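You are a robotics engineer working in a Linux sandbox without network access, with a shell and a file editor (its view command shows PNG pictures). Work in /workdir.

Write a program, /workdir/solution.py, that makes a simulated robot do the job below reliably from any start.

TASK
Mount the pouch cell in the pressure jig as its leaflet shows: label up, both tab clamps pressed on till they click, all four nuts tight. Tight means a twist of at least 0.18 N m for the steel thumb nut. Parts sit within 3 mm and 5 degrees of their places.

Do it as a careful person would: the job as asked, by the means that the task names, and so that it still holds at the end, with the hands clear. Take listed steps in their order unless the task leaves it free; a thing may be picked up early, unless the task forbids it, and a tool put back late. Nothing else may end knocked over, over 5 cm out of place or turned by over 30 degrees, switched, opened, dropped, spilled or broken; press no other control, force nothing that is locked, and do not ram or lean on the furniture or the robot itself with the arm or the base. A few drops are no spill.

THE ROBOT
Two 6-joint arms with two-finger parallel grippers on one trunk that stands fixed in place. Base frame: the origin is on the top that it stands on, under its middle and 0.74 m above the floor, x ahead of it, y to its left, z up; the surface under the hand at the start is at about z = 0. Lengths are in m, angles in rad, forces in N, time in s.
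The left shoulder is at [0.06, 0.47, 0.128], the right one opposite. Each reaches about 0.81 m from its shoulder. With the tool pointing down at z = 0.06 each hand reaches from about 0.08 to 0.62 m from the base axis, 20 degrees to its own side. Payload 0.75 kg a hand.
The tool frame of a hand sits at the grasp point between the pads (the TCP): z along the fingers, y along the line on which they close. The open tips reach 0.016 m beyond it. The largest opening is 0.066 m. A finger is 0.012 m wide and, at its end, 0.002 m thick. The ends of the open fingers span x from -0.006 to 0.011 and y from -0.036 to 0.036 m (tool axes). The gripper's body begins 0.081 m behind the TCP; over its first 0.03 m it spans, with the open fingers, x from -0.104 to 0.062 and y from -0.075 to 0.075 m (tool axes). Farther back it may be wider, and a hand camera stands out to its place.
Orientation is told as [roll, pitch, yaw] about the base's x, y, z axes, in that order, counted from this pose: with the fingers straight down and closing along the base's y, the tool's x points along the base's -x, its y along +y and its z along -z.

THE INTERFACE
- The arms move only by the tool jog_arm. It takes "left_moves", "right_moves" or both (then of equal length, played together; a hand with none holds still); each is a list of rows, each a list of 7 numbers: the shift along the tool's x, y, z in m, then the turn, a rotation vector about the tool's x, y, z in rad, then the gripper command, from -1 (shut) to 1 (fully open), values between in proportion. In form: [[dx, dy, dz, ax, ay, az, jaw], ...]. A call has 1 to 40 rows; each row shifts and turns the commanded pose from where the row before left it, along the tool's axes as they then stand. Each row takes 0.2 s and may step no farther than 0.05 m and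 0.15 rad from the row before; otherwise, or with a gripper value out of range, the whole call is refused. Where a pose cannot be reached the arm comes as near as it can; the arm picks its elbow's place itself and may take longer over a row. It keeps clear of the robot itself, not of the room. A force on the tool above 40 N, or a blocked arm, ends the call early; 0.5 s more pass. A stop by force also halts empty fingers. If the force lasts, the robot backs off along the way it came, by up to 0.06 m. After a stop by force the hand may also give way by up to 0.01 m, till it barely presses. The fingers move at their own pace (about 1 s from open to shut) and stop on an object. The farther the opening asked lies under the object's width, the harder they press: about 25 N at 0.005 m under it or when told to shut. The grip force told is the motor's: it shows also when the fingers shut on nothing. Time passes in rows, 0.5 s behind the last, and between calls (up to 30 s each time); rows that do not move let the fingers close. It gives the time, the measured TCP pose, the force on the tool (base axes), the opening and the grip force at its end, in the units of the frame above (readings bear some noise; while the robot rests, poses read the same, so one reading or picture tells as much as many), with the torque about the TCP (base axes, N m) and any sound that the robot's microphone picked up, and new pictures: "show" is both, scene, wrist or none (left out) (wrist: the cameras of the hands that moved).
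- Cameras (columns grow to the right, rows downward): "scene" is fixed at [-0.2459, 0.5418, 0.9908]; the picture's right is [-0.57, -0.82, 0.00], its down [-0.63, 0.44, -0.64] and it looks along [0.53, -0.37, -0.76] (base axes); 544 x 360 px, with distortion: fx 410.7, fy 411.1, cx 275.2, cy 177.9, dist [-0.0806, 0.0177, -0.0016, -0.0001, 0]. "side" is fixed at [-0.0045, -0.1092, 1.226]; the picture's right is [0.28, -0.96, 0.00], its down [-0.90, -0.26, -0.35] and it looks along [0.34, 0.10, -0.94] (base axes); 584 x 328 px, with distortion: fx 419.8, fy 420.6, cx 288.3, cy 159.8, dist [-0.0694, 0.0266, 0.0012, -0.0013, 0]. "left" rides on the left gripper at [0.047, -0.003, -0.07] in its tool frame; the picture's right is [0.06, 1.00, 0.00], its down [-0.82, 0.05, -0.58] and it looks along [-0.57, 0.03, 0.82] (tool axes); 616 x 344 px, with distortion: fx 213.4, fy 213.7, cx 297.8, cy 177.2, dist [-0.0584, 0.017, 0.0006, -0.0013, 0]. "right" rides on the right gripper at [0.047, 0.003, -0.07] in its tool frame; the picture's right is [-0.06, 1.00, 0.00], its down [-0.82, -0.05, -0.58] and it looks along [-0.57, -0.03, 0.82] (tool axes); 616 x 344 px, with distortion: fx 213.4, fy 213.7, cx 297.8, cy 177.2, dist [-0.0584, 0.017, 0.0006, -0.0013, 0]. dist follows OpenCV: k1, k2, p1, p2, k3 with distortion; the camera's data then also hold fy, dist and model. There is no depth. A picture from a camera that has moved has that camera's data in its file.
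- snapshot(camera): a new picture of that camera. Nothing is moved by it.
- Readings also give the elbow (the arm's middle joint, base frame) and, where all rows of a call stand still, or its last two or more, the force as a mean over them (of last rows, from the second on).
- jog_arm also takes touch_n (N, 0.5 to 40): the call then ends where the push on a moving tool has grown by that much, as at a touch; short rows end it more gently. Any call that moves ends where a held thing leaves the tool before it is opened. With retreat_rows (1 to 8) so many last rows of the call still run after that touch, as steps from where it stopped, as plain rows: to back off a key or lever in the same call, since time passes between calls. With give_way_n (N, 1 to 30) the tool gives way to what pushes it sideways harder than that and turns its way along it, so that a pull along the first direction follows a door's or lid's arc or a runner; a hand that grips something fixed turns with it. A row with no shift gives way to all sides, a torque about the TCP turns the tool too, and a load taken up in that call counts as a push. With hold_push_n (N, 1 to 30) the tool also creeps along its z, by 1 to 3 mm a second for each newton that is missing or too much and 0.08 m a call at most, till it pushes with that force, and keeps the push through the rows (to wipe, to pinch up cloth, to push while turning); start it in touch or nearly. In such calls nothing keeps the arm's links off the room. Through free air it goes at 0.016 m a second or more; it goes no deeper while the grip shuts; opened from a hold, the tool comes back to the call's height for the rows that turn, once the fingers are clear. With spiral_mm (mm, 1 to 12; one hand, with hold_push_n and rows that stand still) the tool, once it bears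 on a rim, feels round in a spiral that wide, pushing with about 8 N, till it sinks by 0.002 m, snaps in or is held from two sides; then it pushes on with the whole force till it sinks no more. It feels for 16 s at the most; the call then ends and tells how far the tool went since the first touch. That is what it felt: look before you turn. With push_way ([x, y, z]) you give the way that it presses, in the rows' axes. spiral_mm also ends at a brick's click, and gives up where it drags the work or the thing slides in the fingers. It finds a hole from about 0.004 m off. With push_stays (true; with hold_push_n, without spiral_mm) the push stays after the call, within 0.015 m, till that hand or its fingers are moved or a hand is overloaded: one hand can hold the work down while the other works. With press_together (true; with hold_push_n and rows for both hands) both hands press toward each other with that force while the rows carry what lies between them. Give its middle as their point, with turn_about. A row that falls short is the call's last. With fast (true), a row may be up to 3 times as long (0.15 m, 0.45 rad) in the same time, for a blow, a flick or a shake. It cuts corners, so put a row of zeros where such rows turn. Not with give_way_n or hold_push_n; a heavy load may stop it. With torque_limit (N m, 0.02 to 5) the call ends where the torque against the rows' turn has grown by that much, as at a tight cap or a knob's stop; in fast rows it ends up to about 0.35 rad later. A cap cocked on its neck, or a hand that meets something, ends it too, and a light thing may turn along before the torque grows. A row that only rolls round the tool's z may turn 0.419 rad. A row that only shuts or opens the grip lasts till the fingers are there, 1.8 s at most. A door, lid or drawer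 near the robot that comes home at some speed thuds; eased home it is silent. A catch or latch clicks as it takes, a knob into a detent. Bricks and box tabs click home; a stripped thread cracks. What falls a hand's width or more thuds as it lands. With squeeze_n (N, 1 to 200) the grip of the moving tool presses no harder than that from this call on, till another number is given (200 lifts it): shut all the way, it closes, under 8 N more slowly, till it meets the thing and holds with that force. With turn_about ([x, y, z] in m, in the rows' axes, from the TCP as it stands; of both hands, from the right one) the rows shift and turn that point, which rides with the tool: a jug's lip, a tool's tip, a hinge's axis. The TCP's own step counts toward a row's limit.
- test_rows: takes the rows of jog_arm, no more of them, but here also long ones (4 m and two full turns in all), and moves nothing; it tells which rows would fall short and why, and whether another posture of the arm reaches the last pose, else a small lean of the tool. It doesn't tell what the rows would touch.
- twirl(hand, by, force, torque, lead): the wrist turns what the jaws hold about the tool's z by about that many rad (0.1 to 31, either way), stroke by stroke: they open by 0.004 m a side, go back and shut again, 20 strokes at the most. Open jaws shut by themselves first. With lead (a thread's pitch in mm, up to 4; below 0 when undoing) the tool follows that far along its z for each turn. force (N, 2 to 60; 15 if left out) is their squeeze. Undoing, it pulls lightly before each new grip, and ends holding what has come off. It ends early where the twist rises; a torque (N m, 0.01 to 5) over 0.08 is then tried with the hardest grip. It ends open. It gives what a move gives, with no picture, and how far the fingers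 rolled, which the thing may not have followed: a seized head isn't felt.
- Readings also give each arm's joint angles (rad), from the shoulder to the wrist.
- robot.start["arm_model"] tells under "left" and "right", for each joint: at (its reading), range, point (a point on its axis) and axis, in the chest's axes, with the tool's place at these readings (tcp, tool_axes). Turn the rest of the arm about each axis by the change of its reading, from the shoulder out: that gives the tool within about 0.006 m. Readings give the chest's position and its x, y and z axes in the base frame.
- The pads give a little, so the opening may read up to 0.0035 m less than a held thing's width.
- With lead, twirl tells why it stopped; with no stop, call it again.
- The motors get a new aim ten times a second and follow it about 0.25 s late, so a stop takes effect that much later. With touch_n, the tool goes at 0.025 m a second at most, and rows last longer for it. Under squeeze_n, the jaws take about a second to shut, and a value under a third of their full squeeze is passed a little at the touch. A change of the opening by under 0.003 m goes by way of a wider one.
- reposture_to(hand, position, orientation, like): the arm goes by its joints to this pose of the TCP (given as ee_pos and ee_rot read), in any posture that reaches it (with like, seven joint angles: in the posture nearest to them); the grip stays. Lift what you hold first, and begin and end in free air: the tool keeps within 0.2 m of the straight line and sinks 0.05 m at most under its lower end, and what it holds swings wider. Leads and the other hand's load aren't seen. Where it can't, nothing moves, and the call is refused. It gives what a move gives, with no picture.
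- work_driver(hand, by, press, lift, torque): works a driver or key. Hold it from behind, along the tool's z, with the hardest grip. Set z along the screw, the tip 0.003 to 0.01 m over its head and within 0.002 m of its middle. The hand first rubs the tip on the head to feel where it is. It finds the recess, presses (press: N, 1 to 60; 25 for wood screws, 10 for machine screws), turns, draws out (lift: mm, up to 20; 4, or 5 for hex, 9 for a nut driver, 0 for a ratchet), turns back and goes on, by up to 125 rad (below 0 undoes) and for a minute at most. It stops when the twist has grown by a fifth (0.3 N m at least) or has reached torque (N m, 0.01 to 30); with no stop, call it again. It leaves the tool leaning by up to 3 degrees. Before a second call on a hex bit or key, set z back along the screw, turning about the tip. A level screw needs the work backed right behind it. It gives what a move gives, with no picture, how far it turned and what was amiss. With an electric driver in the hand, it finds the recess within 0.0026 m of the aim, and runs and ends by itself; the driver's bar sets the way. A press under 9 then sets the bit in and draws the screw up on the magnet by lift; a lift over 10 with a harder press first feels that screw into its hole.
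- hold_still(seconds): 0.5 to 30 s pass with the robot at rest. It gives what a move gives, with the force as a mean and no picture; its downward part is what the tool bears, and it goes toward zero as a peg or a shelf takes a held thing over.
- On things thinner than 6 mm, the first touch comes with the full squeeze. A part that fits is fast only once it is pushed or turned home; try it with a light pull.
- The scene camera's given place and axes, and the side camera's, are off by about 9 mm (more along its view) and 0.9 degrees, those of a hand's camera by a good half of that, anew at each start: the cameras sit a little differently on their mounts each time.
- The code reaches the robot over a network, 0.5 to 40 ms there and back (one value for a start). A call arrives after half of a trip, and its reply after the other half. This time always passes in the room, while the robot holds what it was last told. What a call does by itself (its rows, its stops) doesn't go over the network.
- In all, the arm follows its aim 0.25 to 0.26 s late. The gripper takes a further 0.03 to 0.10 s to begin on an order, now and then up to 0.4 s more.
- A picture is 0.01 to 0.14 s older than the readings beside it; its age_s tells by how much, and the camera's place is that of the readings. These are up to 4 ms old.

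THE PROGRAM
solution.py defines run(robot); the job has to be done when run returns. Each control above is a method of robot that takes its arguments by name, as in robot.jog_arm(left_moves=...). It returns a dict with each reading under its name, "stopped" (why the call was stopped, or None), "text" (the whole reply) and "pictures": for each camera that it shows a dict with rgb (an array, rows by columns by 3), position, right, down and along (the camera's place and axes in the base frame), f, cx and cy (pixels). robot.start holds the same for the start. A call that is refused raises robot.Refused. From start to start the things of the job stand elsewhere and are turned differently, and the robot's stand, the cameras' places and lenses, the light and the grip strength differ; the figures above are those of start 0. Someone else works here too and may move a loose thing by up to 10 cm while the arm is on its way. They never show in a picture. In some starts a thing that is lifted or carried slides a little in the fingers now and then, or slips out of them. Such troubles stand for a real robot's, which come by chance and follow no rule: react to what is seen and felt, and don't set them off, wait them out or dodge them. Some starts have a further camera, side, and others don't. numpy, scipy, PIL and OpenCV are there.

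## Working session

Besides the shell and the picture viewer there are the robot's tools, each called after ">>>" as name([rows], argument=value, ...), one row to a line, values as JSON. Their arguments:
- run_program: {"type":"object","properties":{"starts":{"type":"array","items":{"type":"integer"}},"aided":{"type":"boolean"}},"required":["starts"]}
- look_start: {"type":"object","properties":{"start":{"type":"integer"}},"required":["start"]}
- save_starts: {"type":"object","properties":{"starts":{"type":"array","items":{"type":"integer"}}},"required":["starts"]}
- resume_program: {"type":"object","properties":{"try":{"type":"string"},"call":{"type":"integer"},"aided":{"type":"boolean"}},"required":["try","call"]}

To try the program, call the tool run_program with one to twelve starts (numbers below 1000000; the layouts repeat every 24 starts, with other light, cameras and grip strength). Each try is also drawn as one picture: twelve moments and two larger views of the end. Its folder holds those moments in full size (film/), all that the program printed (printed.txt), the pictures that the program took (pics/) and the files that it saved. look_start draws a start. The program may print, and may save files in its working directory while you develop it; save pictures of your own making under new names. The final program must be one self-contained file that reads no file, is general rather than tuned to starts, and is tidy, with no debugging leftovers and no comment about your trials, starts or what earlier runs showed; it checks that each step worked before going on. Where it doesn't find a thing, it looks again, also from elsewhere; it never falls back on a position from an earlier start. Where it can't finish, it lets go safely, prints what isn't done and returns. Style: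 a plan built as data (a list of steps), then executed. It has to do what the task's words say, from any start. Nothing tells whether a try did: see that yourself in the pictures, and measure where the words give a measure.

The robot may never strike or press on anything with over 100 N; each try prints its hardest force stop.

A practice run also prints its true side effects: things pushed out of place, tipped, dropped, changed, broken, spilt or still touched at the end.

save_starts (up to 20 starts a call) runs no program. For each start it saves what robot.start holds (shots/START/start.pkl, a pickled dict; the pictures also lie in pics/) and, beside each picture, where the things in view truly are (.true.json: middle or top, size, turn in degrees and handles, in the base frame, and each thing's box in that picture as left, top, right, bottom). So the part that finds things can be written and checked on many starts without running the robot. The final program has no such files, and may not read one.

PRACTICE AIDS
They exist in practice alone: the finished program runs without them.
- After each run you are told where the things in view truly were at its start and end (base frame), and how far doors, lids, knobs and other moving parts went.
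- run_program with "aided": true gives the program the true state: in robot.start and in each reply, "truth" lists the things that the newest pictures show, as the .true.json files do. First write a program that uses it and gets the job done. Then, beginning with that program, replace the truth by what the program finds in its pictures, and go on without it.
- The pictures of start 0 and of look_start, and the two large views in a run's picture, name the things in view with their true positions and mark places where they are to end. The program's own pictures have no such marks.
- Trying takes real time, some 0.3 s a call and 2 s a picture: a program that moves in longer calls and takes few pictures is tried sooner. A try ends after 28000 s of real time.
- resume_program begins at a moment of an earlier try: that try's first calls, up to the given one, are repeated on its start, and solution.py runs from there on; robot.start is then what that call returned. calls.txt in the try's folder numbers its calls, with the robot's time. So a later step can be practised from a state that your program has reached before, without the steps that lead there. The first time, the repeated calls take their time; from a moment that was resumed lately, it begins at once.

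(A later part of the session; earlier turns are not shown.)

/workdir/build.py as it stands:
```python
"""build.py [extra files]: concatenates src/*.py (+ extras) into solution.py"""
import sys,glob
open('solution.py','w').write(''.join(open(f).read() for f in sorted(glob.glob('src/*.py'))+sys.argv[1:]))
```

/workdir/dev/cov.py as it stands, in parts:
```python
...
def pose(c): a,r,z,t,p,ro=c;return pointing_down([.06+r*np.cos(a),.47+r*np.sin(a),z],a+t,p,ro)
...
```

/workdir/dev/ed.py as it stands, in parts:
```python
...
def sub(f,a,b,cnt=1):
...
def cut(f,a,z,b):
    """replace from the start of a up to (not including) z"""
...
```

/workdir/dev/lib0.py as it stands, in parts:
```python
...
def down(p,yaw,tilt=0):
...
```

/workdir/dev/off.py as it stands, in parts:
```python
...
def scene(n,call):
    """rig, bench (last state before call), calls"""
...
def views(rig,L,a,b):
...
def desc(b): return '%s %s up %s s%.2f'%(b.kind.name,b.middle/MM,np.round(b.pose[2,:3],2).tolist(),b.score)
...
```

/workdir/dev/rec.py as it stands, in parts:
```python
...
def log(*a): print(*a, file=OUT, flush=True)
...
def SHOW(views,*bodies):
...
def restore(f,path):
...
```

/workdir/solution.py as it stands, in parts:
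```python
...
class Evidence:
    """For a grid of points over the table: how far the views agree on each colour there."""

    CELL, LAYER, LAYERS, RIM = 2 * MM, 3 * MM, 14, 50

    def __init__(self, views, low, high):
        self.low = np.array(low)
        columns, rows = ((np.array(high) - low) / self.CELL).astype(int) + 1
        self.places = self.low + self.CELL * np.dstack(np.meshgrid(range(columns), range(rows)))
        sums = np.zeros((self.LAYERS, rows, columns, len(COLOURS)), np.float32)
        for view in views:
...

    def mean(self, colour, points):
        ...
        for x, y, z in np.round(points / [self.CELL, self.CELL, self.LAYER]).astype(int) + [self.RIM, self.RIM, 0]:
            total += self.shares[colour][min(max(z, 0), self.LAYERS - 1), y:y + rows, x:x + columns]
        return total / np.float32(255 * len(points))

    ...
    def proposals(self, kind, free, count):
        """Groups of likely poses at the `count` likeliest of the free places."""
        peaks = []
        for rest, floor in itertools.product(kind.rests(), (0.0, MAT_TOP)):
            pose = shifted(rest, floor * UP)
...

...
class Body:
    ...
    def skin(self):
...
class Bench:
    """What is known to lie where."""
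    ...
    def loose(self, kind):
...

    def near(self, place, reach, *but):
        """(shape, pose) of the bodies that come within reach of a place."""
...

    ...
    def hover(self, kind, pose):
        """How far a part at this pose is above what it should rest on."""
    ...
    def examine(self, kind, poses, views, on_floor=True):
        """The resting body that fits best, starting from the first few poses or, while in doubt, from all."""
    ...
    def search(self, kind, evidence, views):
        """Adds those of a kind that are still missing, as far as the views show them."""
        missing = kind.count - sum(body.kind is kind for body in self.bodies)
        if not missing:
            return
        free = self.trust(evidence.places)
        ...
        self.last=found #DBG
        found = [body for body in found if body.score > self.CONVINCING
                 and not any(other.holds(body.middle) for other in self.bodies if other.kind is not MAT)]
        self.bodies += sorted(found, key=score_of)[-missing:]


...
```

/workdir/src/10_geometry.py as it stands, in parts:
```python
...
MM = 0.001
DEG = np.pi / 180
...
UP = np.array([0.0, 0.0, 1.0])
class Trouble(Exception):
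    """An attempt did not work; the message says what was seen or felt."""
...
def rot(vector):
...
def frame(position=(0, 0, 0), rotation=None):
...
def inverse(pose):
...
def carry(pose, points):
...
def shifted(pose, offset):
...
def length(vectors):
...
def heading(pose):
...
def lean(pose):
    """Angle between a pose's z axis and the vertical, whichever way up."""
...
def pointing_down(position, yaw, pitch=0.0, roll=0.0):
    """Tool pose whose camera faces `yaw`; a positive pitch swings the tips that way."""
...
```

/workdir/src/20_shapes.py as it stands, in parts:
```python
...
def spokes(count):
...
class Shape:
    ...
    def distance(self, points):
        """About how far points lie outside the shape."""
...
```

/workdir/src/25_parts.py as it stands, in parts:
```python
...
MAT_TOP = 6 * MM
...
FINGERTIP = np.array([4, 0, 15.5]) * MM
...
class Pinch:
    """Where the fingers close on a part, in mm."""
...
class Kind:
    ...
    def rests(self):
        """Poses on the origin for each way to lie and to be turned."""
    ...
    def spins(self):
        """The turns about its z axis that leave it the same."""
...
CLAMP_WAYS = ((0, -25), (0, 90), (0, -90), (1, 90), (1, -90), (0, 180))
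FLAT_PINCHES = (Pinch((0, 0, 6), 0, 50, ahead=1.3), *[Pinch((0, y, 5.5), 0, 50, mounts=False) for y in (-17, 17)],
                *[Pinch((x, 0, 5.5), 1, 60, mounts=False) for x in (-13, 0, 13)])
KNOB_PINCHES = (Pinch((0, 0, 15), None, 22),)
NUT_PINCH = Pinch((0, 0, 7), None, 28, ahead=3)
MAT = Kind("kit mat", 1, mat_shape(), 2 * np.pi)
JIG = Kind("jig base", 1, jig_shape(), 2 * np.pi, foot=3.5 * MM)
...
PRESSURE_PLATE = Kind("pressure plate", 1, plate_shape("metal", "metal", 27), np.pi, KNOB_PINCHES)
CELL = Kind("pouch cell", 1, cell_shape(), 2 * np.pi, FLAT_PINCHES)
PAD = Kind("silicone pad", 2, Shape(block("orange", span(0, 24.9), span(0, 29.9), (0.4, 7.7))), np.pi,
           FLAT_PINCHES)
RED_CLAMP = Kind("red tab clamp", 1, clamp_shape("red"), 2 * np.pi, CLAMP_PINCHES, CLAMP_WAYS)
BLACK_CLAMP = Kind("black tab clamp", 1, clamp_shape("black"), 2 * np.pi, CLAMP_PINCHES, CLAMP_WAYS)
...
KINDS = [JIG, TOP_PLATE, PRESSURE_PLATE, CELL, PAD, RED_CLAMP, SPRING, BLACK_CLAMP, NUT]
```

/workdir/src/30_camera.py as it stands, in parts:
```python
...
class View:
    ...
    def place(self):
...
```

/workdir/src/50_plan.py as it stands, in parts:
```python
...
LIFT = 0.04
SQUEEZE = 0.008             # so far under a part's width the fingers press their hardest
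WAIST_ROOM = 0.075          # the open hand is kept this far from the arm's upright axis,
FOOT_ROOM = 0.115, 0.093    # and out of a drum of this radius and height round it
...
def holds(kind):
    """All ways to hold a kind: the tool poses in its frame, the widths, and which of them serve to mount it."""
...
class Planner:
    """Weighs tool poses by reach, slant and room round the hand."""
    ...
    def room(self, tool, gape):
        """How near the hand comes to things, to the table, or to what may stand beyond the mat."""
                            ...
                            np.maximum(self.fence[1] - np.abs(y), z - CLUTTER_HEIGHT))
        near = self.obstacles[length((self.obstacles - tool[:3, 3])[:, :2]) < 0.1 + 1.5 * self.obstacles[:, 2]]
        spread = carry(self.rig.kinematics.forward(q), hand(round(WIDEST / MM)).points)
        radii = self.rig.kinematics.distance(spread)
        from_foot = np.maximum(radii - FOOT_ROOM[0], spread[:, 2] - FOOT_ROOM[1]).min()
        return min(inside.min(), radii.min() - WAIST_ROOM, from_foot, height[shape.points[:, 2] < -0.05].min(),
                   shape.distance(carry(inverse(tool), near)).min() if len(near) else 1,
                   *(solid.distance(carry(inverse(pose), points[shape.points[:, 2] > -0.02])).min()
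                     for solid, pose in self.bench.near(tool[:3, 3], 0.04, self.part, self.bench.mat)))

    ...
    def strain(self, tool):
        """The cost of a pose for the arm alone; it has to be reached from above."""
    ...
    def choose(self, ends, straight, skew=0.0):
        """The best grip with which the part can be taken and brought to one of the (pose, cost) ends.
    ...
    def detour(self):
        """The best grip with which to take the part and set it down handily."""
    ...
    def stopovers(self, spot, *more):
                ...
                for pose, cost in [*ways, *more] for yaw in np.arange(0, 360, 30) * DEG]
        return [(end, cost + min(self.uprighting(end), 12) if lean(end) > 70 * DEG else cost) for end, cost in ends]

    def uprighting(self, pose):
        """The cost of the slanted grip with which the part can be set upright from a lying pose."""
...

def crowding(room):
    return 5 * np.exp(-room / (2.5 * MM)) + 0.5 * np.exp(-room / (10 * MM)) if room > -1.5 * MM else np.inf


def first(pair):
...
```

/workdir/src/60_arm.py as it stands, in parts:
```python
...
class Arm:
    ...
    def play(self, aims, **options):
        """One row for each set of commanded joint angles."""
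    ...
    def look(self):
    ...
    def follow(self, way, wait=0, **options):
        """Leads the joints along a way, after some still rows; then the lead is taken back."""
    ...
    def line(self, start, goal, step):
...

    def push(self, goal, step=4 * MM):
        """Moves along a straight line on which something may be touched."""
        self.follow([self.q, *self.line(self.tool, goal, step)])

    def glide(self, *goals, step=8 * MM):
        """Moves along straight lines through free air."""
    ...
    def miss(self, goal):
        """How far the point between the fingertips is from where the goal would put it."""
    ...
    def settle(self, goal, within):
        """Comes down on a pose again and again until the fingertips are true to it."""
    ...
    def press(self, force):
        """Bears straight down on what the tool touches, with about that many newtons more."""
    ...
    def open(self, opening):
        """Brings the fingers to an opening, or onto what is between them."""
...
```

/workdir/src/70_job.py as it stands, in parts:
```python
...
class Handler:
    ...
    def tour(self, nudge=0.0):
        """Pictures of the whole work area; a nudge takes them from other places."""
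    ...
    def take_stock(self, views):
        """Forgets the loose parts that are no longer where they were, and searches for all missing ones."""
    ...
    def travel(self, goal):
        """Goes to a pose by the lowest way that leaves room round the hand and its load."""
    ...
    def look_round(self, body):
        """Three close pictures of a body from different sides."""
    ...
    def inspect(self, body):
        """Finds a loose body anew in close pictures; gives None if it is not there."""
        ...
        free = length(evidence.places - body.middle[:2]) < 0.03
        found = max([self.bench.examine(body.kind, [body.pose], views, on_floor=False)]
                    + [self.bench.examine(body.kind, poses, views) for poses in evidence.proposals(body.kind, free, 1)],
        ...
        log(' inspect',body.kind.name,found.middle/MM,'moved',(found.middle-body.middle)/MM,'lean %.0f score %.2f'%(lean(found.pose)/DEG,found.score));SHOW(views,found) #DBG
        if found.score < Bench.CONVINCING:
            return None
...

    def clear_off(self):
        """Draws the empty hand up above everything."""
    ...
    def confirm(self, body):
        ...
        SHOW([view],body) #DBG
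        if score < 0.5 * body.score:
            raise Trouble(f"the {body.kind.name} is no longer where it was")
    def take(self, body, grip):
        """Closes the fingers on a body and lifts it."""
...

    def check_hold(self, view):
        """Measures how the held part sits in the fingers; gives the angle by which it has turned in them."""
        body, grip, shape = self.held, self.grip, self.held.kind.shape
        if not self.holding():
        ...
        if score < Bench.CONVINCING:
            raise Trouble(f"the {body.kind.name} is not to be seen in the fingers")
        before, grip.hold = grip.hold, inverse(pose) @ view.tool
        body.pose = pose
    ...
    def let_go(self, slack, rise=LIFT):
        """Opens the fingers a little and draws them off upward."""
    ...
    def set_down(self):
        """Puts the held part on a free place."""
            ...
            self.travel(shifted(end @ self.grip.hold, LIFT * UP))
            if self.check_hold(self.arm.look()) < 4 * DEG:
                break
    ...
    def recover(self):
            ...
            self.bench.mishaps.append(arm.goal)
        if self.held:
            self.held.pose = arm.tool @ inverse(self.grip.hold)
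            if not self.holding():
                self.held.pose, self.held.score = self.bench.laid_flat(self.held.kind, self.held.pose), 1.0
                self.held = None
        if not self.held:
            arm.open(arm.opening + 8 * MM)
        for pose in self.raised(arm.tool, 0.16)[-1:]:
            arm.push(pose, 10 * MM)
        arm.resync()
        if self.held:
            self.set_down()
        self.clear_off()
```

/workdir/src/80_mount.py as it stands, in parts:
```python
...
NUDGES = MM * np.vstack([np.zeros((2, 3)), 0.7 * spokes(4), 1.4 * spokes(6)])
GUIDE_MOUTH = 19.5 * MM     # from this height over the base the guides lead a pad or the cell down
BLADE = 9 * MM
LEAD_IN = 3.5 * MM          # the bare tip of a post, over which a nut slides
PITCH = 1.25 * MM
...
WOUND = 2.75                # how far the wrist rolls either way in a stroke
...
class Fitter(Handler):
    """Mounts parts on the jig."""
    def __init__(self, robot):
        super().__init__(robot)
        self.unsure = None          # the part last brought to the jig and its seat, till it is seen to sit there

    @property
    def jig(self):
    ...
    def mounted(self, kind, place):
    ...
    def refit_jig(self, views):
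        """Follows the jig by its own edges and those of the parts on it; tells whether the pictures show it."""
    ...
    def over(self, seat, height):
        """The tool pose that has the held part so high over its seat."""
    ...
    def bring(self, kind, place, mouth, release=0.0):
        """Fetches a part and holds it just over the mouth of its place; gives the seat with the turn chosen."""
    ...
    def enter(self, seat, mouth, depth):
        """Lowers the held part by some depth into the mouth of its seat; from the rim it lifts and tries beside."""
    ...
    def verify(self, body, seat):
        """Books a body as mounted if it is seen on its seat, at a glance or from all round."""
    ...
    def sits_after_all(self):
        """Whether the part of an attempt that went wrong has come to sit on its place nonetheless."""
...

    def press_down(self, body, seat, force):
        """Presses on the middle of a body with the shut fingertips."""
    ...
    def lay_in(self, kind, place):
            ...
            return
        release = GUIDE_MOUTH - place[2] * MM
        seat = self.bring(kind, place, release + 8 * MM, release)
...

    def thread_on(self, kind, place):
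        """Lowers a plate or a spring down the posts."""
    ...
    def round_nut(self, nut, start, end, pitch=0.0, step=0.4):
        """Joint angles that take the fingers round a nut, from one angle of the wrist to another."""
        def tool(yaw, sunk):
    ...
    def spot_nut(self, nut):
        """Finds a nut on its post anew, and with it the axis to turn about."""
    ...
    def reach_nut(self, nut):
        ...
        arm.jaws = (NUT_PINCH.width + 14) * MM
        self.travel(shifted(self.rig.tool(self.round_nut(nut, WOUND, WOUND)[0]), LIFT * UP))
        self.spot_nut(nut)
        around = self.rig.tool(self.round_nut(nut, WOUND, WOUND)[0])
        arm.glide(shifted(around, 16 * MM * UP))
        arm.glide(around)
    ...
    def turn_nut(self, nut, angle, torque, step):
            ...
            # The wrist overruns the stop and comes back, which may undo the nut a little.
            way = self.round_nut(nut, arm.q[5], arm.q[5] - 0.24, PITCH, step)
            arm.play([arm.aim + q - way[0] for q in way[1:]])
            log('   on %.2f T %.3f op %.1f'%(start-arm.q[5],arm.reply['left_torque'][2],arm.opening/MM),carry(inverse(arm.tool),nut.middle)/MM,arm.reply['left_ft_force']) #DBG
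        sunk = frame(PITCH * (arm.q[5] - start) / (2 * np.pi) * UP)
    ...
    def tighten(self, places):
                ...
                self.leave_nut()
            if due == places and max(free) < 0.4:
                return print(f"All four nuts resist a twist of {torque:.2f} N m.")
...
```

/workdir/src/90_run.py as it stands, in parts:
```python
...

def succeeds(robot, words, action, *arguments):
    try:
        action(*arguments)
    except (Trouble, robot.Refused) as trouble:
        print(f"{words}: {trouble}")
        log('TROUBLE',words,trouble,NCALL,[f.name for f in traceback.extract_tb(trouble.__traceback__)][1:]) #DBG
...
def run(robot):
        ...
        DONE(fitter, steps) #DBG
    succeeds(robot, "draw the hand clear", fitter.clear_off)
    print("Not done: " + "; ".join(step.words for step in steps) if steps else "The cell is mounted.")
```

```bash
cd /workdir && rm -rf src_old4 && cp -r src src_old4 && cat dev/ed.py && cat > dev/e1.py <<'E'
from ed import *
# ---- searching
sub('45','''    CELL, LAYER, LAYERS, RIM = 2 * MM, 3 * MM, 14, 50

    def __init__(self, views, low, high):
        self.low = np.array(low)
''','''    CELL, LAYER, RIM = 2 * MM, 3 * MM, 50

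    def __init__(self, views, low, high, ledge=MAT_TOP):
        """Covers the parts that stand between the corners `low` and `high`, on anything up to the ledge's height."""
        self.low = np.array(low)
        self.floors = np.arange(0, ledge + MM, 2 * self.LAYER)
        self.layers = 2 * len(self.floors) + 10
''')
sub('45','np.zeros((self.LAYERS, rows','np.zeros((self.layers, rows')
sub('45','self.LAYERS - 1','self.layers - 1')
sub('45','itertools.product(kind.rests(), (0.0, MAT_TOP))','itertools.product(kind.rests(), self.floors)')
sub('45','''        found = [body for body in found if body.score > self.CONVINCING
                 and not any(other.holds(body.middle) for other in self.bodies if other.kind is not MAT)]
        self.bodies += sorted(found, key=score_of)[-missing:]
''','''        self.bodies += sorted(filter(self.is_new, found), key=score_of)[-missing:]

    def is_new(self, body):
        return body.score > self.CONVINCING and not any(other.holds(body.middle) for other in self.bodies[1:])

    def rummage(self, kind, jig, views):
        """The bodies of a kind that may have fallen on the jig, or lean on it."""
        evidence = Evidence(views, jig.middle[:2] - 0.11, jig.middle[:2] + 0.11, jig.skin[:, 2].max() + 3 * MM)
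        free = length(evidence.places - jig.middle[:2]) < 0.1
        for twin in self.bodies:
            if twin.kind is kind and not kind.period:
                free &= length(evidence.places - twin.middle[:2]) > 12 * MM
        found = []
        for poses in evidence.proposals(kind, free, 5):
            middle = carry(poses[0], kind.shape.middle)
            tipped = [frame(middle, rot(18 * DEG * axis)) @ shifted(poses[0], -middle) for axis in spokes(6)]
            for starts in [poses[:25], *([pose] for pose in tipped)]:
                body = self.examine(kind, starts, views, on_floor=False)
                found.append(max(body, self.examine(kind, [body.pose], views, on_floor=False), key=score_of))
        return [body for body in found if self.is_new(body) and body.score > 1.4 * self.CONVINCING]
''')
# ---- planning
sub('50','''        return min(inside.min(), radii.min() - WAIST_ROOM, from_foot, height[shape.points[:, 2] < -0.05].min(),
                   shape.distance(carry(inverse(tool), near)).min() if len(near) else 1,
''','''        return min(inside.min(), radii.min() - WAIST_ROOM, from_foot,
                   (height + SWAY * shape.points[:, 2])[shape.points[:, 2] < -0.05].min(),
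                   (shape.distance(near) + SWAY * np.minimum(near[:, 2], 0)).min() if len(near) else 1,
''')
sub('50','''        near = self.obstacles[length((self.obstacles - tool[:3, 3])[:, :2]) < 0.1 + 1.5 * self.obstacles[:, 2]]
''','''        near = carry(inverse(tool), self.obstacles)
        near = near[length(near[:, :2]) < np.where(near[:, 2] < -0.03, 0.15, 0.09)]
''')
sub('50','''WAIST_ROOM = 0.075''','''SWAY = 0.035                # the hand is given this much more room for each metre behind the fingers
WAIST_ROOM = 0.075''')
sub('50','''        return [(end, cost + min(self.uprighting(end), 12) if lean(end) > 70 * DEG else cost) for end, cost in ends]
''','''        return [(end, cost + self.unhandiness(end)) for end, cost in ends]

    def unhandiness(self, end):
        """The cost of leaving the part on its side, or turned just as it is now."""
        if lean(end) > 70 * DEG:
            return min(self.uprighting(end), 12)
        return 3 * (self.part.kind is CELL and abs(heading(end @ inverse(self.part.pose))) < 25 * DEG)
''')
# ---- handling
cut('70','''        found = max([self.bench.examine(body.kind, [body.pose]''','''    def clear_off''','''        found = [self.bench.examine(body.kind, [body.pose], views, on_floor=False),
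                 *[self.bench.examine(body.kind, poses, views) for poses in evidence.proposals(body.kind, free, 1)]]
        for jig in self.bench.loose(JIG):
            if length((jig.middle - body.middle)[:2]) < 0.08 and max(map(score_of, found)) < 0.55:
                found += self.bench.rummage(body.kind, jig, views)
        found = max(found, key=score_of)
        log(' inspect',body.kind.name,found.middle/MM,'moved',(found.middle-body.middle)/MM,'lean %.0f score %.2f'%(lean(found.pose)/DEG,found.score),NCALL);SHOW(views,found) #DBG
        if not self.bench.is_new(found):
            return None
        self.bench.bodies.append(found)
        return found

    def seek(self, kind, nudge):
        """Searches the table again and, if one of a kind is still missing, the jig."""
        self.clear_off()
        self.take_stock(self.tour(nudge))
        for jig in self.bench.loose(JIG) if self.bench.missing(kind) else ():
            self.bench.bodies += sorted(self.bench.rummage(kind, jig, self.look_round(jig)), key=score_of)[-1:]
            log(' rummaged',[(b.middle/MM,round(b.score,2).__float__()) for b in self.bench.loose(kind)],NCALL) #DBG

    def find(self, kind):
        """A loose part of a kind, freshly seen; one that lies on top of other things comes first."""
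        def urgency(body):
            return body.score + (self.bench.hover(kind, body.pose) > 8 * MM)

        for nudge in (None, 0.0, 0.2, -0.2):
            if nudge is not None:
                self.seek(kind, nudge)
            for body in sorted(self.bench.loose(kind), key=urgency, reverse=True):
                if body := self.inspect(body):
                    return body
                if nudge is None:
                    break
        raise Trouble(f"no loose {kind.name} is in sight")

''')
sub('45','''        missing = kind.count - sum(body.kind is kind for body in self.bodies)
        if not missing:
''','''        missing = self.missing(kind)
        if not missing:
''')
sub('45','''    def near(self, place''','''    def missing(self, kind):
        return kind.count - sum(body.kind is kind for body in self.bodies)

    def near(self, place''')
sub('70','if score < 0.5 * body.score:','if score < min(0.5 * body.score, 1.2 * Bench.CONVINCING):')
sub('70','''    def check_hold(self, view):
        """Measures how the held part sits in the fingers; gives the angle by which it has turned in them."""
''','''    def check_hold(self, view, must_show=True):
        """Measures how the held part sits in the fingers; gives the angle by which it has turned in them."""
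''')
sub('70','''            raise Trouble(f"the {body.kind.name} is not to be seen in the fingers")
''','''            if must_show:
                raise Trouble(f"the {body.kind.name} is not to be seen in the fingers")
            return 0.0
''')
sub('70','''if self.check_hold(self.arm.look()) < 4 * DEG:''','''if self.check_hold(self.arm.look(), must_show=False) < 4 * DEG:''')
sub('70','''        if self.held:
            self.set_down()
        self.clear_off()
''','''        if self.held:
            self.set_down()
        self.clear_off()

    def lower_load(self):
        """Lowers a part that is still in the fingers till it touches."""
        if self.held:
            height = self.bench.hover(self.held.kind, self.arm.tool @ inverse(self.grip.hold))
            self.arm.push(shifted(self.arm.tool, -height * UP), touch_n=12)

    def release_load(self):
        if self.held:
            self.let_go(12 * MM)
''')
sub('60','''    def push(self, goal, step=4 * MM):''','''    def push(self, goal, step=4 * MM, **options):''')
sub('60','''self.follow([self.q, *self.line(self.tool, goal, step)])''','''self.follow([self.q, *self.line(self.tool, goal, step)], **options)''')
# ---- mounting
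sub('80','''GUIDE_MOUTH = 19.5 * MM     # from this height over the base the guides lead a pad or the cell down
''','''GUIDE_MOUTH = 23.5 * MM     # over the base, just clear of the guides
LOWEST_HOLD = 9 * MM        # no lower than this is a pad or the cell let go between them
''')
sub('80','''till it is seen to sit there
''','''till it is seen to sit there
        self.bites = {}             # for the nuts that resist: the wrist's angle at which the fingers catch the knurl
''')
sub('80','''    def press_down(self, body''','''    def see_home(self, body, seat, force):
        """Makes sure that a part just let go sits on its seat; if it only rides high it is pressed down."""
        if self.verify(body, seat):
            return
        if length((body.pose - self.jig.pose @ seat)[:2, 3]) < 3 * MM:
            self.press_down(body, seat, force)
            if self.verify(body, seat):
                return
        raise Trouble(f"the {body.kind.name} does not sit on its place")

    def press_down(self, body''')
cut('80','''        release = GUIDE_MOUTH - place[2] * MM''','''    def thread_on''','''        mouth, release = GUIDE_MOUTH - place[2] * MM, max(LOWEST_HOLD - place[2] * MM, MM)
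        seat = self.bring(kind, place, mouth + 4 * MM, release)
        body = self.held
        self.enter(seat, mouth, min(7 * MM, mouth - release))
        self.arm.push(self.over(seat, release), 3 * MM)
        log('   laid',self.arm.miss(self.over(seat,release))/MM,self.arm.reply['left_ft_force']) #DBG
        self.let_go(4 * MM, mouth + 76 * MM - release)
        self.see_home(body, seat, 3)

    def clip_on(self, kind, place):
        """Presses a clamp onto its terminal till it clicks; one that will not is taken off and put on anew."""
        if clamp := self.mounted(kind, place):
            clamp.seat = None
        if not self.sits_after_all():
            seat = self.bring(kind, place, BLADE)
            clamp, catches = self.held, self.arm.catches
            self.enter(seat, BLADE, 6.5 * MM)
            self.arm.push(self.over(seat, -1.5 * MM), 2 * MM)
            log('   clip',self.arm.miss(self.over(seat,0))/MM,self.arm.reply['left_ft_force']) #DBG
            for _ in range(3):
                if self.arm.catches <= catches:
                    self.arm.press(4)
                    log('   clip +',self.arm.miss(self.over(seat,0))/MM,self.arm.reply['left_ft_force']) #DBG
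            self.let_go(5 * MM, 50 * MM)
            self.see_home(clamp, seat, 10)
        self.keep_clipped()

    def keep_clipped(self):
        """Presses on the mounted clamps in turn till all their catches have been heard to take."""
        clamps = [body for body in reversed(self.bench.bodies)
                  if body.kind in (RED_CLAMP, BLACK_CLAMP) and body.seat is not None]
        for force, clamp in itertools.product((10, 18), clamps):
            if self.arm.catches < len(clamps):
                self.press_down(clamp, clamp.seat, force)
        if self.arm.catches < len(clamps):
            raise Trouble("a clamp does not click onto its terminal")

''')
sub('80','''        self.travel(shifted(self.rig.tool(self.round_nut(nut, WOUND, WOUND)[0]), LIFT * UP))
        self.spot_nut(nut)
        around = self.rig.tool(self.round_nut(nut, WOUND, WOUND)[0])
''','''        start = np.clip(self.bites.pop(nut, WOUND), 0, WOUND)
        self.travel(shifted(self.rig.tool(self.round_nut(nut, start, start)[0]), LIFT * UP))
        self.spot_nut(nut)
        around = self.rig.tool(self.round_nut(nut, start, start)[0])
''')
sub('80','''            way = self.round_nut(nut, arm.q[5], arm.q[5] - 0.24, PITCH, step)
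            arm.play([arm.aim + q - way[0] for q in way[1:]])
''','''            way, opening = self.round_nut(nut, arm.q[5], arm.q[5] - 0.24, PITCH, step), arm.opening
            arm.play([arm.aim + q - way[0] for q in way[1:]])
            slipped = arm.opening > opening + 0.7 * MM
            self.bites[nut] = start - free if slipped else arm.q[5]
''')
sub('80','max(free) < 0.4','max(free) < 0.22')
sub('90','''    except (Trouble, robot.Refused) as trouble:
''','''    except (Trouble, robot.Refused, ArithmeticError, LookupError, ValueError, cv2.error) as trouble:
        if not isinstance(trouble,Trouble): log('CRASH',traceback.format_exc()) #DBG
''')
sub('90','''    succeeds(robot, "draw the hand clear", fitter.clear_off)
''','''    for step in LEAVING:
        succeeds(robot, step.words, step.action, fitter)
''')
sub('90','''def succeeds(''','''LEAVING = [Step("lower what is still held", Fitter.lower_load), Step("let go", Fitter.release_load),
           Step("draw the hand clear", Fitter.clear_off)]


def succeeds(''')
E
cd dev && python e1.py && cd .. && python build.py dev/rec.py && python dev/lint.py; cat src/40_fit.py
```

```text
import glob
def sub(f,a,b,cnt=1):
    f=glob.glob('/workdir/src/%s*'%f)[0] if len(f)<3 else f
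    s=open(f).read();assert a in s,(f,a);open(f,'w').write(s.replace(a,b,cnt))
def cut(f,a,z,b):
    """replace from the start of a up to (not including) z"""
    f=glob.glob('/workdir/src/%s*'%f)[0] if len(f)<3 else f
    s=open(f).read();i=s.index(a);j=s.index(z,i+1) if z else len(s);open(f,'w').write(s[:i]+b+s[j:])
undefined {} unused ['LOG']


# ---------------------------------------------------------------- fitting shapes to pictures

@dataclass
class Edges:
    """What was met on search lines across a shape's visible edge points."""
    points: np.ndarray
    pixels: np.ndarray
    across: np.ndarray      # each line's direction in the picture
    slopes: np.ndarray      # pixels along the line per shift and turn of the shape
    offsets: np.ndarray     # where on the line the picture has edges
    support: np.ndarray     # how clear each of them is, with the right colour inside
    pull: np.ndarray        # the same, but less where that colour goes on outside


def in_sight(view, points, blockers):
    """Pixels of points, and which of them none of the (shape, pose) blockers hides."""
    pixels, seen = view.pixels(points)
    ahead = unit(points - view.eye)
    for shape, pose in blockers:
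        away = pose[:3, 3] - view.eye
        near = seen & (away @ away - (ahead @ away) ** 2 < shape.size ** 2)
        if near.any():
            back = inverse(pose)
            seen[near] = ~shape.hides(carry(back, points[near]), carry(back, view.eye))
    return pixels, seen


def find_edges(view, shape, pose, blockers, reach):
    """Searches `reach` pixels either way across each visible edge point."""
    eye = carry(inverse(pose), view.eye)
    outline = shape.outline(eye)
    points = carry(pose, outline)
    pixels, seen = in_sight(view, points, [(shape, pose), *blockers])
    normals = np.cross(unit(outline - eye), shape.tangents)
    seen &= length(normals) > 0.2
    if not seen.any():
        return None
    outward = np.where((normals * (outline - shape.middles)).sum(1, keepdims=True) < 0, -1, 1)
    contour = (np.einsum("nij,nj->ni", shape.flanks, eye - outline).prod(1) < 0)[seen, None]
    points, pixels, normals = points[seen], pixels[seen], (outward * normals)[seen] @ pose[:3, :3].T
    across = normals @ view.camera[:3, :2]
    gain = view.rig.lens[0, 0] / ((points - view.eye) @ view.camera[:3, 2] * length(across))
    slopes = gain[:, None] * np.c_[normals, np.cross(points - pose[:3, 3], normals)]

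    across = unit(across)
    steps = np.arange(-2 * reach - 3, 2 * reach + 4) / 2
    lanes = (across[:, ::-1] * [-1, 1])[:, None] * np.array([-1.0, 0, 1])[:, None]
    strips = view.sample((pixels[:, None] + lanes)[:, :, None] + across[:, None, None] * steps[:, None])
    profile = strips.mean(1)
    change = ((profile[:, 3:-1] - profile[:, 1:-3]) ** 2 - (strips[:, 2] - strips[:, 0])[:, 2:-2] ** 2).mean(2)
    strength = np.sqrt(np.maximum(change, 0))
    before, peak, after = strength[:, :-2], strength[:, 1:-1], strength[:, 2:]
    offsets = steps[3:-3] + np.clip(0.25 * (after - before) / np.maximum(2 * peak - before - after, 1e-6), -1, 1)
    contrast = (peak / (2.5 + 0.04 * profile[:, 3:-3].mean(2))) ** 2 * (peak > before) * (peak >= after)
    painted = likeness(view.rig.hsv(profile), shape.paints[seen, None])
    support = contrast / (1 + contrast) * (0.25 + 0.75 * np.where(
        contour, painted[:, :-6], np.maximum(painted[:, :-6], painted[:, 6:])))
    return Edges(points, pixels, across, slopes, offsets, support, support * (1 - 0.65 * painted[:, 6:]))


def edges_in(views, shape, pose, blockers, reach):
    return [edges for view in views if (edges := find_edges(view, shape, pose, blockers, reach))]


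def doubt_of(sideways_mm, up_mm, tilt_deg, turn_deg):
    """Covariance of a pose, as shift and turn in base axes."""
    return np.diag(np.r_[MM * np.array([sideways_mm, sideways_mm, up_mm]),
                         DEG * np.array([tilt_deg, tilt_deg, turn_deg])] ** 2)


def fit(shape, pose, views, blockers, doubt, reaches=(6, 3, 2)):
    """The pose near the given one at which the shape's edges lie on those of the pictures."""
    guess, firmness = pose, np.linalg.inv(doubt)
    for reach in reaches:
        found = edges_in(views, shape, pose, blockers, reach)
        if not found:
            break
        slopes, offsets, pull = (np.vstack([getattr(edges, name) for edges in found])
                                 for name in ("slopes", "offsets", "pull"))
        strayed = np.r_[(pose - guess)[:3, 3], rotvec(pose[:3, :3] @ guess[:3, :3].T)]
        change = np.zeros(6)
        for width in np.geomspace(reach / 2, max(0.5, reach / 6), 8):
            shares = pull * np.exp(-0.5 * ((offsets - (slopes @ change)[:, None]) / width) ** 2)
            total = shares.sum(1) + 1e-9
            weighted = slopes.T * total / (total + 0.3) / (2 * width) ** 2
            change = np.linalg.solve(weighted @ slopes + firmness,
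                                     weighted @ ((shares * offsets).sum(1) / total) - firmness @ strayed)
        pose = frame(pose[:3, 3] + change[:3], rot(change[3:]) @ pose[:3, :3])
    return pose


def edge_agreement(shape, pose, views, blockers):
    """How well the pictures show the shape's edges at a pose, from 0 to 1."""
    found = edges_in(views, shape, pose, blockers, 2)
    met = sum((edges.support * np.exp(-0.5 * (edges.offsets / 0.8) ** 2)).max(1).sum() for edges in found)
    return met / max(30, 5 + sum(len(edges.points) for edges in found))


def agreement(shape, pose, views, blockers):
    """How well the pictures show the shape's edges and colours at a pose, from 0 to 1."""
    names, numbers = np.unique(shape.colours, return_inverse=True)
    channels = np.array([list(COLOURS).index(name) for name in names])
    counts, right = np.full(len(names), 1e-6), np.zeros(len(names))
    for view in views:
        pixels, seen = in_sight(view, carry(pose, shape.spots), [(shape, pose), *blockers])
        column, row = pixels[seen].round().astype(int).T
        counts += np.bincount(numbers[seen], minlength=len(names))
        right += np.bincount(numbers[seen], view.tints[row, column, channels[numbers[seen]]] / 255, len(names))
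    coloured = np.exp(np.average(np.log(0.1 + 0.9 * right / counts), weights=np.sqrt(counts)))
    return coloured * edge_agreement(shape, pose, views, blockers)


def clearly_best(found):
    """The first of some (score, pose) pairs, unless another one is clearly better."""
    best = max(found, key=first)
    return best if best[0] > 1.25 * found[0][0] else found[0]


def calibrate(rig, views, matches, anchor=None):
    """Finds the joint and mount errors under which the rays of matched features meet.

    An anchor, a (shape, pose) of known size, fixes the scale better. Gives the number of features that agree.
    """
    first, second, rays_a, rays_b = matches
    marks = []
    for view in views if anchor else []:
        if edges := find_edges(view, *anchor, [], 2):
            best = np.argmax(edges.pull / (1 + edges.offsets ** 2), axis=1)[:, None]
            clear = np.take_along_axis(edges.support, best, 1)[:, 0] > 0.5
            pixels = edges.pixels + edges.across * np.take_along_axis(edges.offsets, best, 1)
            marks.append((view, edges.points[clear], pixels[clear], edges.across[clear]))

    def misses(errors):
        rig.adopt(errors[:12])
        for each in views:
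            each.place()
        cameras = np.array([each.camera for each in views])
        a = np.einsum("nij,nj->ni", cameras[first, :3, :3], rays_a)
        b = np.einsum("nij,nj->ni", cameras[second, :3, :3], rays_b)
        base = cameras[second, :3, 3] - cameras[first, :3, 3]
        across_a, across_b = np.cross(base, a), np.cross(base, b)
        gaps = [rig.lens[0, 0] * (across_a * b).sum(1) / np.hypot(length(across_a), length(across_b))]
        for each, points, seen_at, across in marks:
            image = carry(each.projection @ twist(errors[12:]), points)
            gaps.append(0.4 * ((image[:, :2] / image[:, 2:] - seen_at) * across).sum(1))
        return np.concatenate(gaps)

    doubt = np.array([0.002, 0.03, 0.03, 0.06, 0.05, 0.05] + [0.004] * 3 + [0.007] * 3 + [0.1] * 6)
    errors = np.r_[rig.errors, np.zeros(6)]
    for scale in [*np.geomspace(12, 0.35, 0 if anchor else 16), *[0.35] * 5]:
        miss = misses(errors)
        slope = np.array([misses(errors + step) - miss for step in 1e-6 * np.eye(18)]) / 1e-6
        weighted = slope / (scale * (1 + (miss / (2 * scale)) ** 2)) ** 2
        errors = errors - np.linalg.solve(weighted @ slope.T + np.diag(doubt ** -2),
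                                          weighted @ miss + errors / doubt ** 2)
    return np.count_nonzero(np.abs(misses(errors)[:len(first)]) < 0.6)
```

```bash
cd /workdir && cat > dev/e1.py <<'E'
from ed import *
sub('70','if not self.bench.is_new(found):','if found.score < Bench.CONVINCING:')
E
cd dev && python e1.py && python - <<'E'
from off import *
import time
for s in (72,73,75,84,91,92):
    rig,B,L=scene('033_start%d'%s,44);jig=B.loose(JIG)[0];o=[]
    for kind,z in ((PAD,9),(CELL,9),(PAD,19)):
        b=B.loose(kind)[0];P=Planner(rig,B,b);seat=jig.pose@frame((0,0,z*MM));t=time.time()
        g=P.choose([(seat@sp,0) for sp in kind.spins()],True)
        if g: o.append('%s cost %.1f room %.1f'%(kind.name[:5],g.cost,P.room(g.end@g.hold,.054)/MM))
        else:
            g=P.detour();o.append('%s detour %.1f turn %.0f'%(kind.name[:5],g.cost,heading(g.end@inverse(b.pose))/DEG))
        o[-1]+=' %.1fs'%(time.time()-t)
    print(s,' | '.join(o))
# false finds on the jig
for s,c in ((72,43),(75,216),(88,600),(90,520),(82,460)):
    rig,B,L=scene('033_start%d'%s,c);jig=B.loose(JIG)[0];V=[v for v in views(rig,L,c-7,c+6) if length((v.tool[:3,3]-jig.middle)[:2])<.03][:3]
    o=[]
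    for kind in KINDS[1:]:
        t=time.time();f=B.rummage(kind,jig,V);o.append('%s %s %.0fs'%(kind.name[:7],[desc(b) for b in sorted(f,key=score_of)[-1:]],time.time()-t))
    print(s,[v.call for v in V],*o,sep='; ')
E
```

```text
72 silic detour 0.1 turn -6 0.3s | pouch detour 0.3 turn -53 0.5s | silic cost 0.1 room -1.1 0.0s
73 silic detour 0.8 turn 81 0.3s | pouch detour 0.1 turn -50 0.1s | silic cost 0.8 room -1.1 0.0s
75 silic detour 0.3 turn -65 0.1s | pouch detour 0.3 turn 63 0.1s | silic cost 0.6 room -1.1 0.0s
84 silic detour 2.5 turn -34 1.5s | pouch detour 3.6 turn 45 0.8s | silic detour 2.5 turn -34 1.4s
91 silic detour 0.1 turn -2 0.1s | pouch detour 0.3 turn 58 0.1s | silic cost 0.1 room -1.1 0.0s
92 silic detour 0.2 turn -23 0.1s | pouch detour 0.2 turn -36 0.0s | silic cost 0.2 room -1.1 0.0s
72; [37, 39, 41]; top pla [] 8s; pressur [] 9s; pouch c [] 9s; silicon [] 1s; red tab [] 11s; spring [] 4s; black t [] 10s; thumb n [] 5s
75; [216, 218, 220]; top pla [] 8s; pressur [] 8s; pouch c [] 8s; silicon [] 0s; red tab [] 10s; spring [] 4s; black t [] 10s; thumb n [] 5s
88; [598, 600, 602]; top pla ['top plate [325.2 216.3  84.4] up [-0.04, -0.0, 1.0] s0.47'] 8s; pressur [] 7s; pouch c [] 9s; silicon [] 1s; red tab [] 12s; spring [] 0s; black t [] 9s; thumb n [] 6s
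90; [518, 520, 522]; top pla [] 8s; pressur [] 9s; pouch c [] 9s; silicon [] 0s; red tab [] 11s; spring [] 0s; black t [] 9s; thumb n [] 6s
82; [458, 460, 462]; top pla ['top plate [326.9 207.2  76.7] up [-0.06, -0.24, 0.97] s0.49'] 7s; pressur [] 8s; pouch c [] 9s; silicon [] 0s; red tab [] 9s; spring [] 0s; black t [] 7s; thumb n [] 5s
```

```bash
cd /workdir && ls runs/033_start82 | grep state | head -30 | tr '\n' ' '; sed -i "s#RES='[^']*'#RES='033_start82/state43.pkl'#" dev/rec.py && cat > dev/x_low.py <<'E'
def probe(f):
    a=f.arm;J=f.jig.pose.copy();yaw=min((np.pi/2,-np.pi/2),key=lambda y:Planner(f.rig,f.bench,None).strain(J@pointing_down(np.array([0,0,.05]),y)))
    def T(dx,tip): return J@pointing_down(np.array([0,0,tip*MM]),yaw)@frame((-dx*MM,0,-15.5*MM))
    a.jaws=.054;f.travel(T(1.3,100));a.open(.054)
    for dx in (0.5,3,-2,5.5,-4.5,8,-7):
        a.glide(T(dx,50));a.glide(T(dx,40));a.settle(T(dx,36),.5*MM);o=[]
        for tip in (28,22,18,14,10,6):
            a.push(T(dx,tip),2*MM);m=T(dx,tip)[:3,:3].T@a.miss(T(dx,tip))/MM;F=a.reply['left_ft_force'];o.append('%d:(%.1f %.1f %.1f|%.0f)'%(tip,*m,F[2]))
            if m[2]<-3: break
        a.push(T(dx,45));a.look();log('dx',dx,*o,[(t['centre'],t['yaw']) for t in LASTT[0] if t['name']=='jig base'])
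        f.refit_jig([a.look()]);J=f.jig.pose.copy()
_bp=build_plan
def build_plan(): p=_bp();return p[:1]+[Step('probe',probe)]
def BEGIN(f,steps):
    FIT.append(f);NCALL[0]=43;restore(f,RES);return steps[1:]
ATTEMPTS=1
E
python build.py dev/rec.py dev/x_low.py
```

```text
state125.pkl state168.pkl state197.pkl state224.pkl state252.pkl state281.pkl state309.pkl state358.pkl state410.pkl state43.pkl state441.pkl state534.pkl state607.pkl state661.pkl state711.pkl state917.pkl state96.pkl 
```

>>> resume_program(try="033_start82", call=43, aided=true)

```text
start 82: the program ran to its end; ended at 187 s after 77 calls; force stops 0; side effects: none; picture: runs/034_start82/film.png
truly, at the start (base frame, m): jig base middle [0.297, 0.21, 0.056], turned -90.0 degrees; silicone pad middle [0.259, 0.39, 0.01], turned -156.0 degrees; silicone pad middle [0.127, 0.325, 0.004], turned 163.0 degrees; pouch cell middle [0.359, 0.409, 0.011], turned -49.0 degrees; pressure plate middle [0.47, 0.254, 0.02], turned -15.0 degrees; black top plate middle [0.475, 0.12, 0.021], turned -90.0 degrees; blue spring middle [0.292, -0.095, 0.007], turned -178.0 degrees; blue spring middle [0.192, 0.026, 0.015], turned -57.0 degrees; blue spring middle [0.401, -0.047, 0.021], turned 38.0 degrees; blue spring middle [0.299, 0.12, 0.021], turned 115.0 degrees; black tab clamp middle [0.403, 0.081, 0.016], turned -91.0 degrees; red tab clamp middle [0.508, 0.34, 0.016], turned 85.0 degrees; steel thumb nut middle [0.35, 0.063, 0.013], turned -157.0 degrees; steel thumb nut middle [0.288, 0.005, 0.013], turned -117.0 degrees; steel thumb nut middle [0.343, 0.317, 0.013], turned -87.0 degrees; steel thumb nut middle [0.158, 0.125, 0.007], turned -134.0 degrees
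truly, at the end (base frame, m): jig base middle [0.299, 0.21, 0.056], turned -90.0 degrees; silicone pad middle [0.259, 0.39, 0.01], turned -156.0 degrees; silicone pad middle [0.127, 0.325, 0.004], turned 163.0 degrees; pouch cell middle [0.36, 0.409, 0.011], turned -49.0 degrees; pressure plate middle [0.47, 0.254, 0.02], turned -15.0 degrees; black top plate middle [0.475, 0.12, 0.021], turned -90.0 degrees; blue spring middle [0.292, -0.095, 0.007], turned -179.0 degrees; blue spring middle [0.192, 0.026, 0.015], turned -57.0 degrees; blue spring middle [0.401, -0.047, 0.021], turned 38.0 degrees; blue spring middle [0.299, 0.12, 0.021], turned 115.0 degrees; black tab clamp middle [0.403, 0.081, 0.016], turned -91.0 degrees; red tab clamp middle [0.509, 0.34, 0.016], turned 85.0 degrees; steel thumb nut middle [0.35, 0.063, 0.013], turned -157.0 degrees; steel thumb nut middle [0.288, 0.005, 0.013], turned -117.0 degrees; steel thumb nut middle [0.343, 0.317, 0.013], turned -87.0 degrees; steel thumb nut middle [0.158, 0.125, 0.007], turned -134.0 degrees
The cell is mounted.
```

```bash
cd /workdir && grep -v settle runs/034*/log.txt | cut -c1-250
```

```text
dx 0.5 28:(-0.2 -0.4 -0.7|-1) 22:(-0.3 -0.6 -0.8|-1) 18:(-0.3 -0.8 -2.1|-1) 14:(-0.5 -0.9 -5.9|8) [([0.298, 0.21, 0.056], -90.0)]
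  jig [-0.1  0.1  0. ] [ 0.  -0.   0.1] 0.52 0.52 0.52
dx 3 28:(0.4 0.6 -0.7|-3) 22:(1.5 -0.7 -0.8|0) 18:(2.1 -0.8 -1.9|2) 14:(1.9 -0.7 -5.9|11) [([0.298, 0.21, 0.056], -90.0)]
  jig [0.3 0.2 0. ] [0. 0. 0.] 0.50 0.50 0.50
dx -2 28:(0.6 0.1 -0.4|-3) 22:(-1.3 -0.0 -1.2|0) 18:(-2.9 0.2 -2.8|0) 14:(-3.1 0.5 -5.8|9) [([0.298, 0.21, 0.056], -90.0)]
  jig [ 0.1 -0.3 -0. ] [ 0.   0.  -0.1] 0.52 0.52 0.52
dx 5.5 28:(1.5 -0.0 -1.3|-0) 22:(2.3 -2.1 -2.4|4) 18:(4.1 -3.9 -2.1|3) 14:(3.8 -5.2 -5.1|5) [([0.298, 0.21, 0.056], -90.0)]
  jig [-0.1  0.9  0. ] [ 0.   0.  -0.3] 0.48 0.48 0.48
dx -4.5 28:(0.1 0.4 -0.2|-2) 22:(-2.7 -0.3 -3.3|0) [([0.298, 0.21, 0.056], -90.0)]
  jig [ 0.1 -0.5 -0. ] [ 0.   0.  -0.1] 0.51 0.51 0.51
dx 8 28:(1.6 -4.2 -1.8|4) 22:(2.9 -5.2 -1.1|5) 18:(3.5 -5.3 -1.9|4) 14:(3.3 -5.7 -5.0|13) [([0.299, 0.21, 0.056], -90.0)]
  jig [-0.7  1.1  0. ] [ 0.  -0.   0.8] 0.47 0.47 0.47
dx -7 28:(-1.3 0.4 -2.0|-0) 22:(-3.9 0.0 -5.3|4) [([0.299, 0.21, 0.056], -90.0)]
  jig [-0.   0.1  0. ] [ 0.   0.  -0.1] 0.51 0.51 0.51
== ALL DONE [119] 185.6 02:01
```

```bash
cd /workdir && for d in runs/02[0-9]_* runs/03*; do l=$(sed -n '/lay in the cell/,/red clamp/p' $d/log.txt 2>/dev/null| grep laid | tail -1 | sed 's/.*laid \[\([^]]*\)\].*/\1/' | awk '{print $NF}');  [ -n "$l" ] && echo -n "${d:14}:$l "; done; cat > dev/e1.py <<'E'
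from ed import *
sub('50','SWAY = 0.035                # the hand','SWAY = 0.07                 # the hand')
sub('50','''                   (height + SWAY * shape.points[:, 2])[shape.points[:, 2] < -0.05].min(),
                   (shape.distance(near) + SWAY * np.minimum(near[:, 2], 0)).min() if len(near) else 1,
''','''                   (height - sway(shape.points))[sway(shape.points) > 0].min(),
                   (shape.distance(near) - sway(near)).min() if len(near) else 1,
''')
sub('50','''def crowding(room):''','''def sway(points):
    return SWAY * np.maximum(-0.05 - points[:, 2], 0)


def crowding(room):''')
cut('25','FLAT_PINCHES = (','KNOB_PINCHES','''SIDE_PINCHES = (*[Pinch((0, y, 5.5), 0, 50, mounts=False) for y in (-17, 17)],
                *[Pinch((x, 0, 5.5), 1, 60, mounts=False) for x in (-13, 0, 13)])
''')
sub('25','2 * np.pi, FLAT_PINCHES)','2 * np.pi, (Pinch((0, 0, 7.7), 0, 50, ahead=0.8), *SIDE_PINCHES))')
sub('25','           FLAT_PINCHES)','           (Pinch((0, 0, 6), 0, 50, ahead=0.8), *SIDE_PINCHES))')
cut('80','GUIDE_MOUTH = 23.5','BLADE =','''GUIDE_MOUTH = 22 * MM       # over the base; from there the guides lead a pad or the cell down
LOWEST_TIP = 20.3 * MM      # with the fingertips any lower, the wide-open fingers come down on the posts
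''')
cut('80','''        mouth, release = GUIDE_MOUTH''','''        self.see_home(body, seat, 3)''','''        mouth = GUIDE_MOUTH - place[2] * MM
        seat = self.bring(kind, place, mouth + 5.5 * MM, mouth)
        body, tip = self.held, carry(self.grip.hold, FINGERTIP * UP)
        if abs(tip[1]) > 4 * MM:
            raise Trouble(f"the {kind.name} has slid too far in the fingers")
        release = max(LOWEST_TIP - tip[2] - seat[2, 3], MM)
        self.arm.settle(self.over(seat, mouth + 3.5 * MM), 0.6 * MM)
        self.arm.push(self.over(seat, release), 3 * MM)
        log('   laid','%.1f'%(release/MM),tip/MM,self.arm.miss(self.over(seat,release))/MM,self.arm.reply['left_ft_force']) #DBG
        self.let_go(4 * MM, 80 * MM)
''')
E
cd dev && python e1.py && cd .. && python build.py dev/rec.py && python dev/lint.py; cd dev; python - <<'E'
from off import *
import time
for s in (72,73,75,84,91,92):
    rig,B,L=scene('033_start%d'%s,44);jig=B.loose(JIG)[0];o=[]
    for kind,z in ((PAD,22),(CELL,22)):
        b=B.loose(kind)[0];P=Planner(rig,B,b);seat=jig.pose@frame((0,0,z*MM));t=time.time()
        g=P.choose([(seat@sp,0) for sp in kind.spins()],True)
        if g: o.append('%s cost %.1f room %.1f'%(kind.name[:5],g.cost,P.room(g.end@g.hold,.054)/MM))
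        else:
            g=P.detour();o.append('%s detour %.1f turn %.0f'%(kind.name[:5],g.cost,heading(g.end@inverse(b.pose))/DEG))
        o[-1]+=' %.1fs'%(time.time()-t)
    print(s,' | '.join(o))
E
```

```text
1:2.5 12:1.5 2:1.7 3:1.1 9:2.9 52:1.2 54:1. 55:0.4 56:-0. 57:1.8 59:0.7 61:0.8 63:2.1 69:0.1 70:0.7 71:2.2 72:0.5 73:1.2 74:1.1 75:0.2 82:2.6 84:2.1 86:0.2 88:-0.1 89:0.2 90:0.3 91:0.4 92:0. undefined {} unused ['LOG']
72 silic cost 0.1 room 2.0 0.3s | pouch cost 1.0 room 2.6 0.4s
73 silic cost 0.8 room 2.0 0.0s | pouch cost 0.1 room 2.6 0.0s
75 silic cost 0.6 room 2.0 0.0s | pouch cost 0.6 room 2.6 0.0s
84 silic detour 2.5 turn -34 1.5s | pouch detour 4.2 turn 45 1.0s
91 silic cost 0.1 room 2.0 0.0s | pouch cost 0.6 room 2.6 0.0s
92 silic cost 0.2 room 2.0 0.0s | pouch detour 0.2 turn -36 0.1s
```

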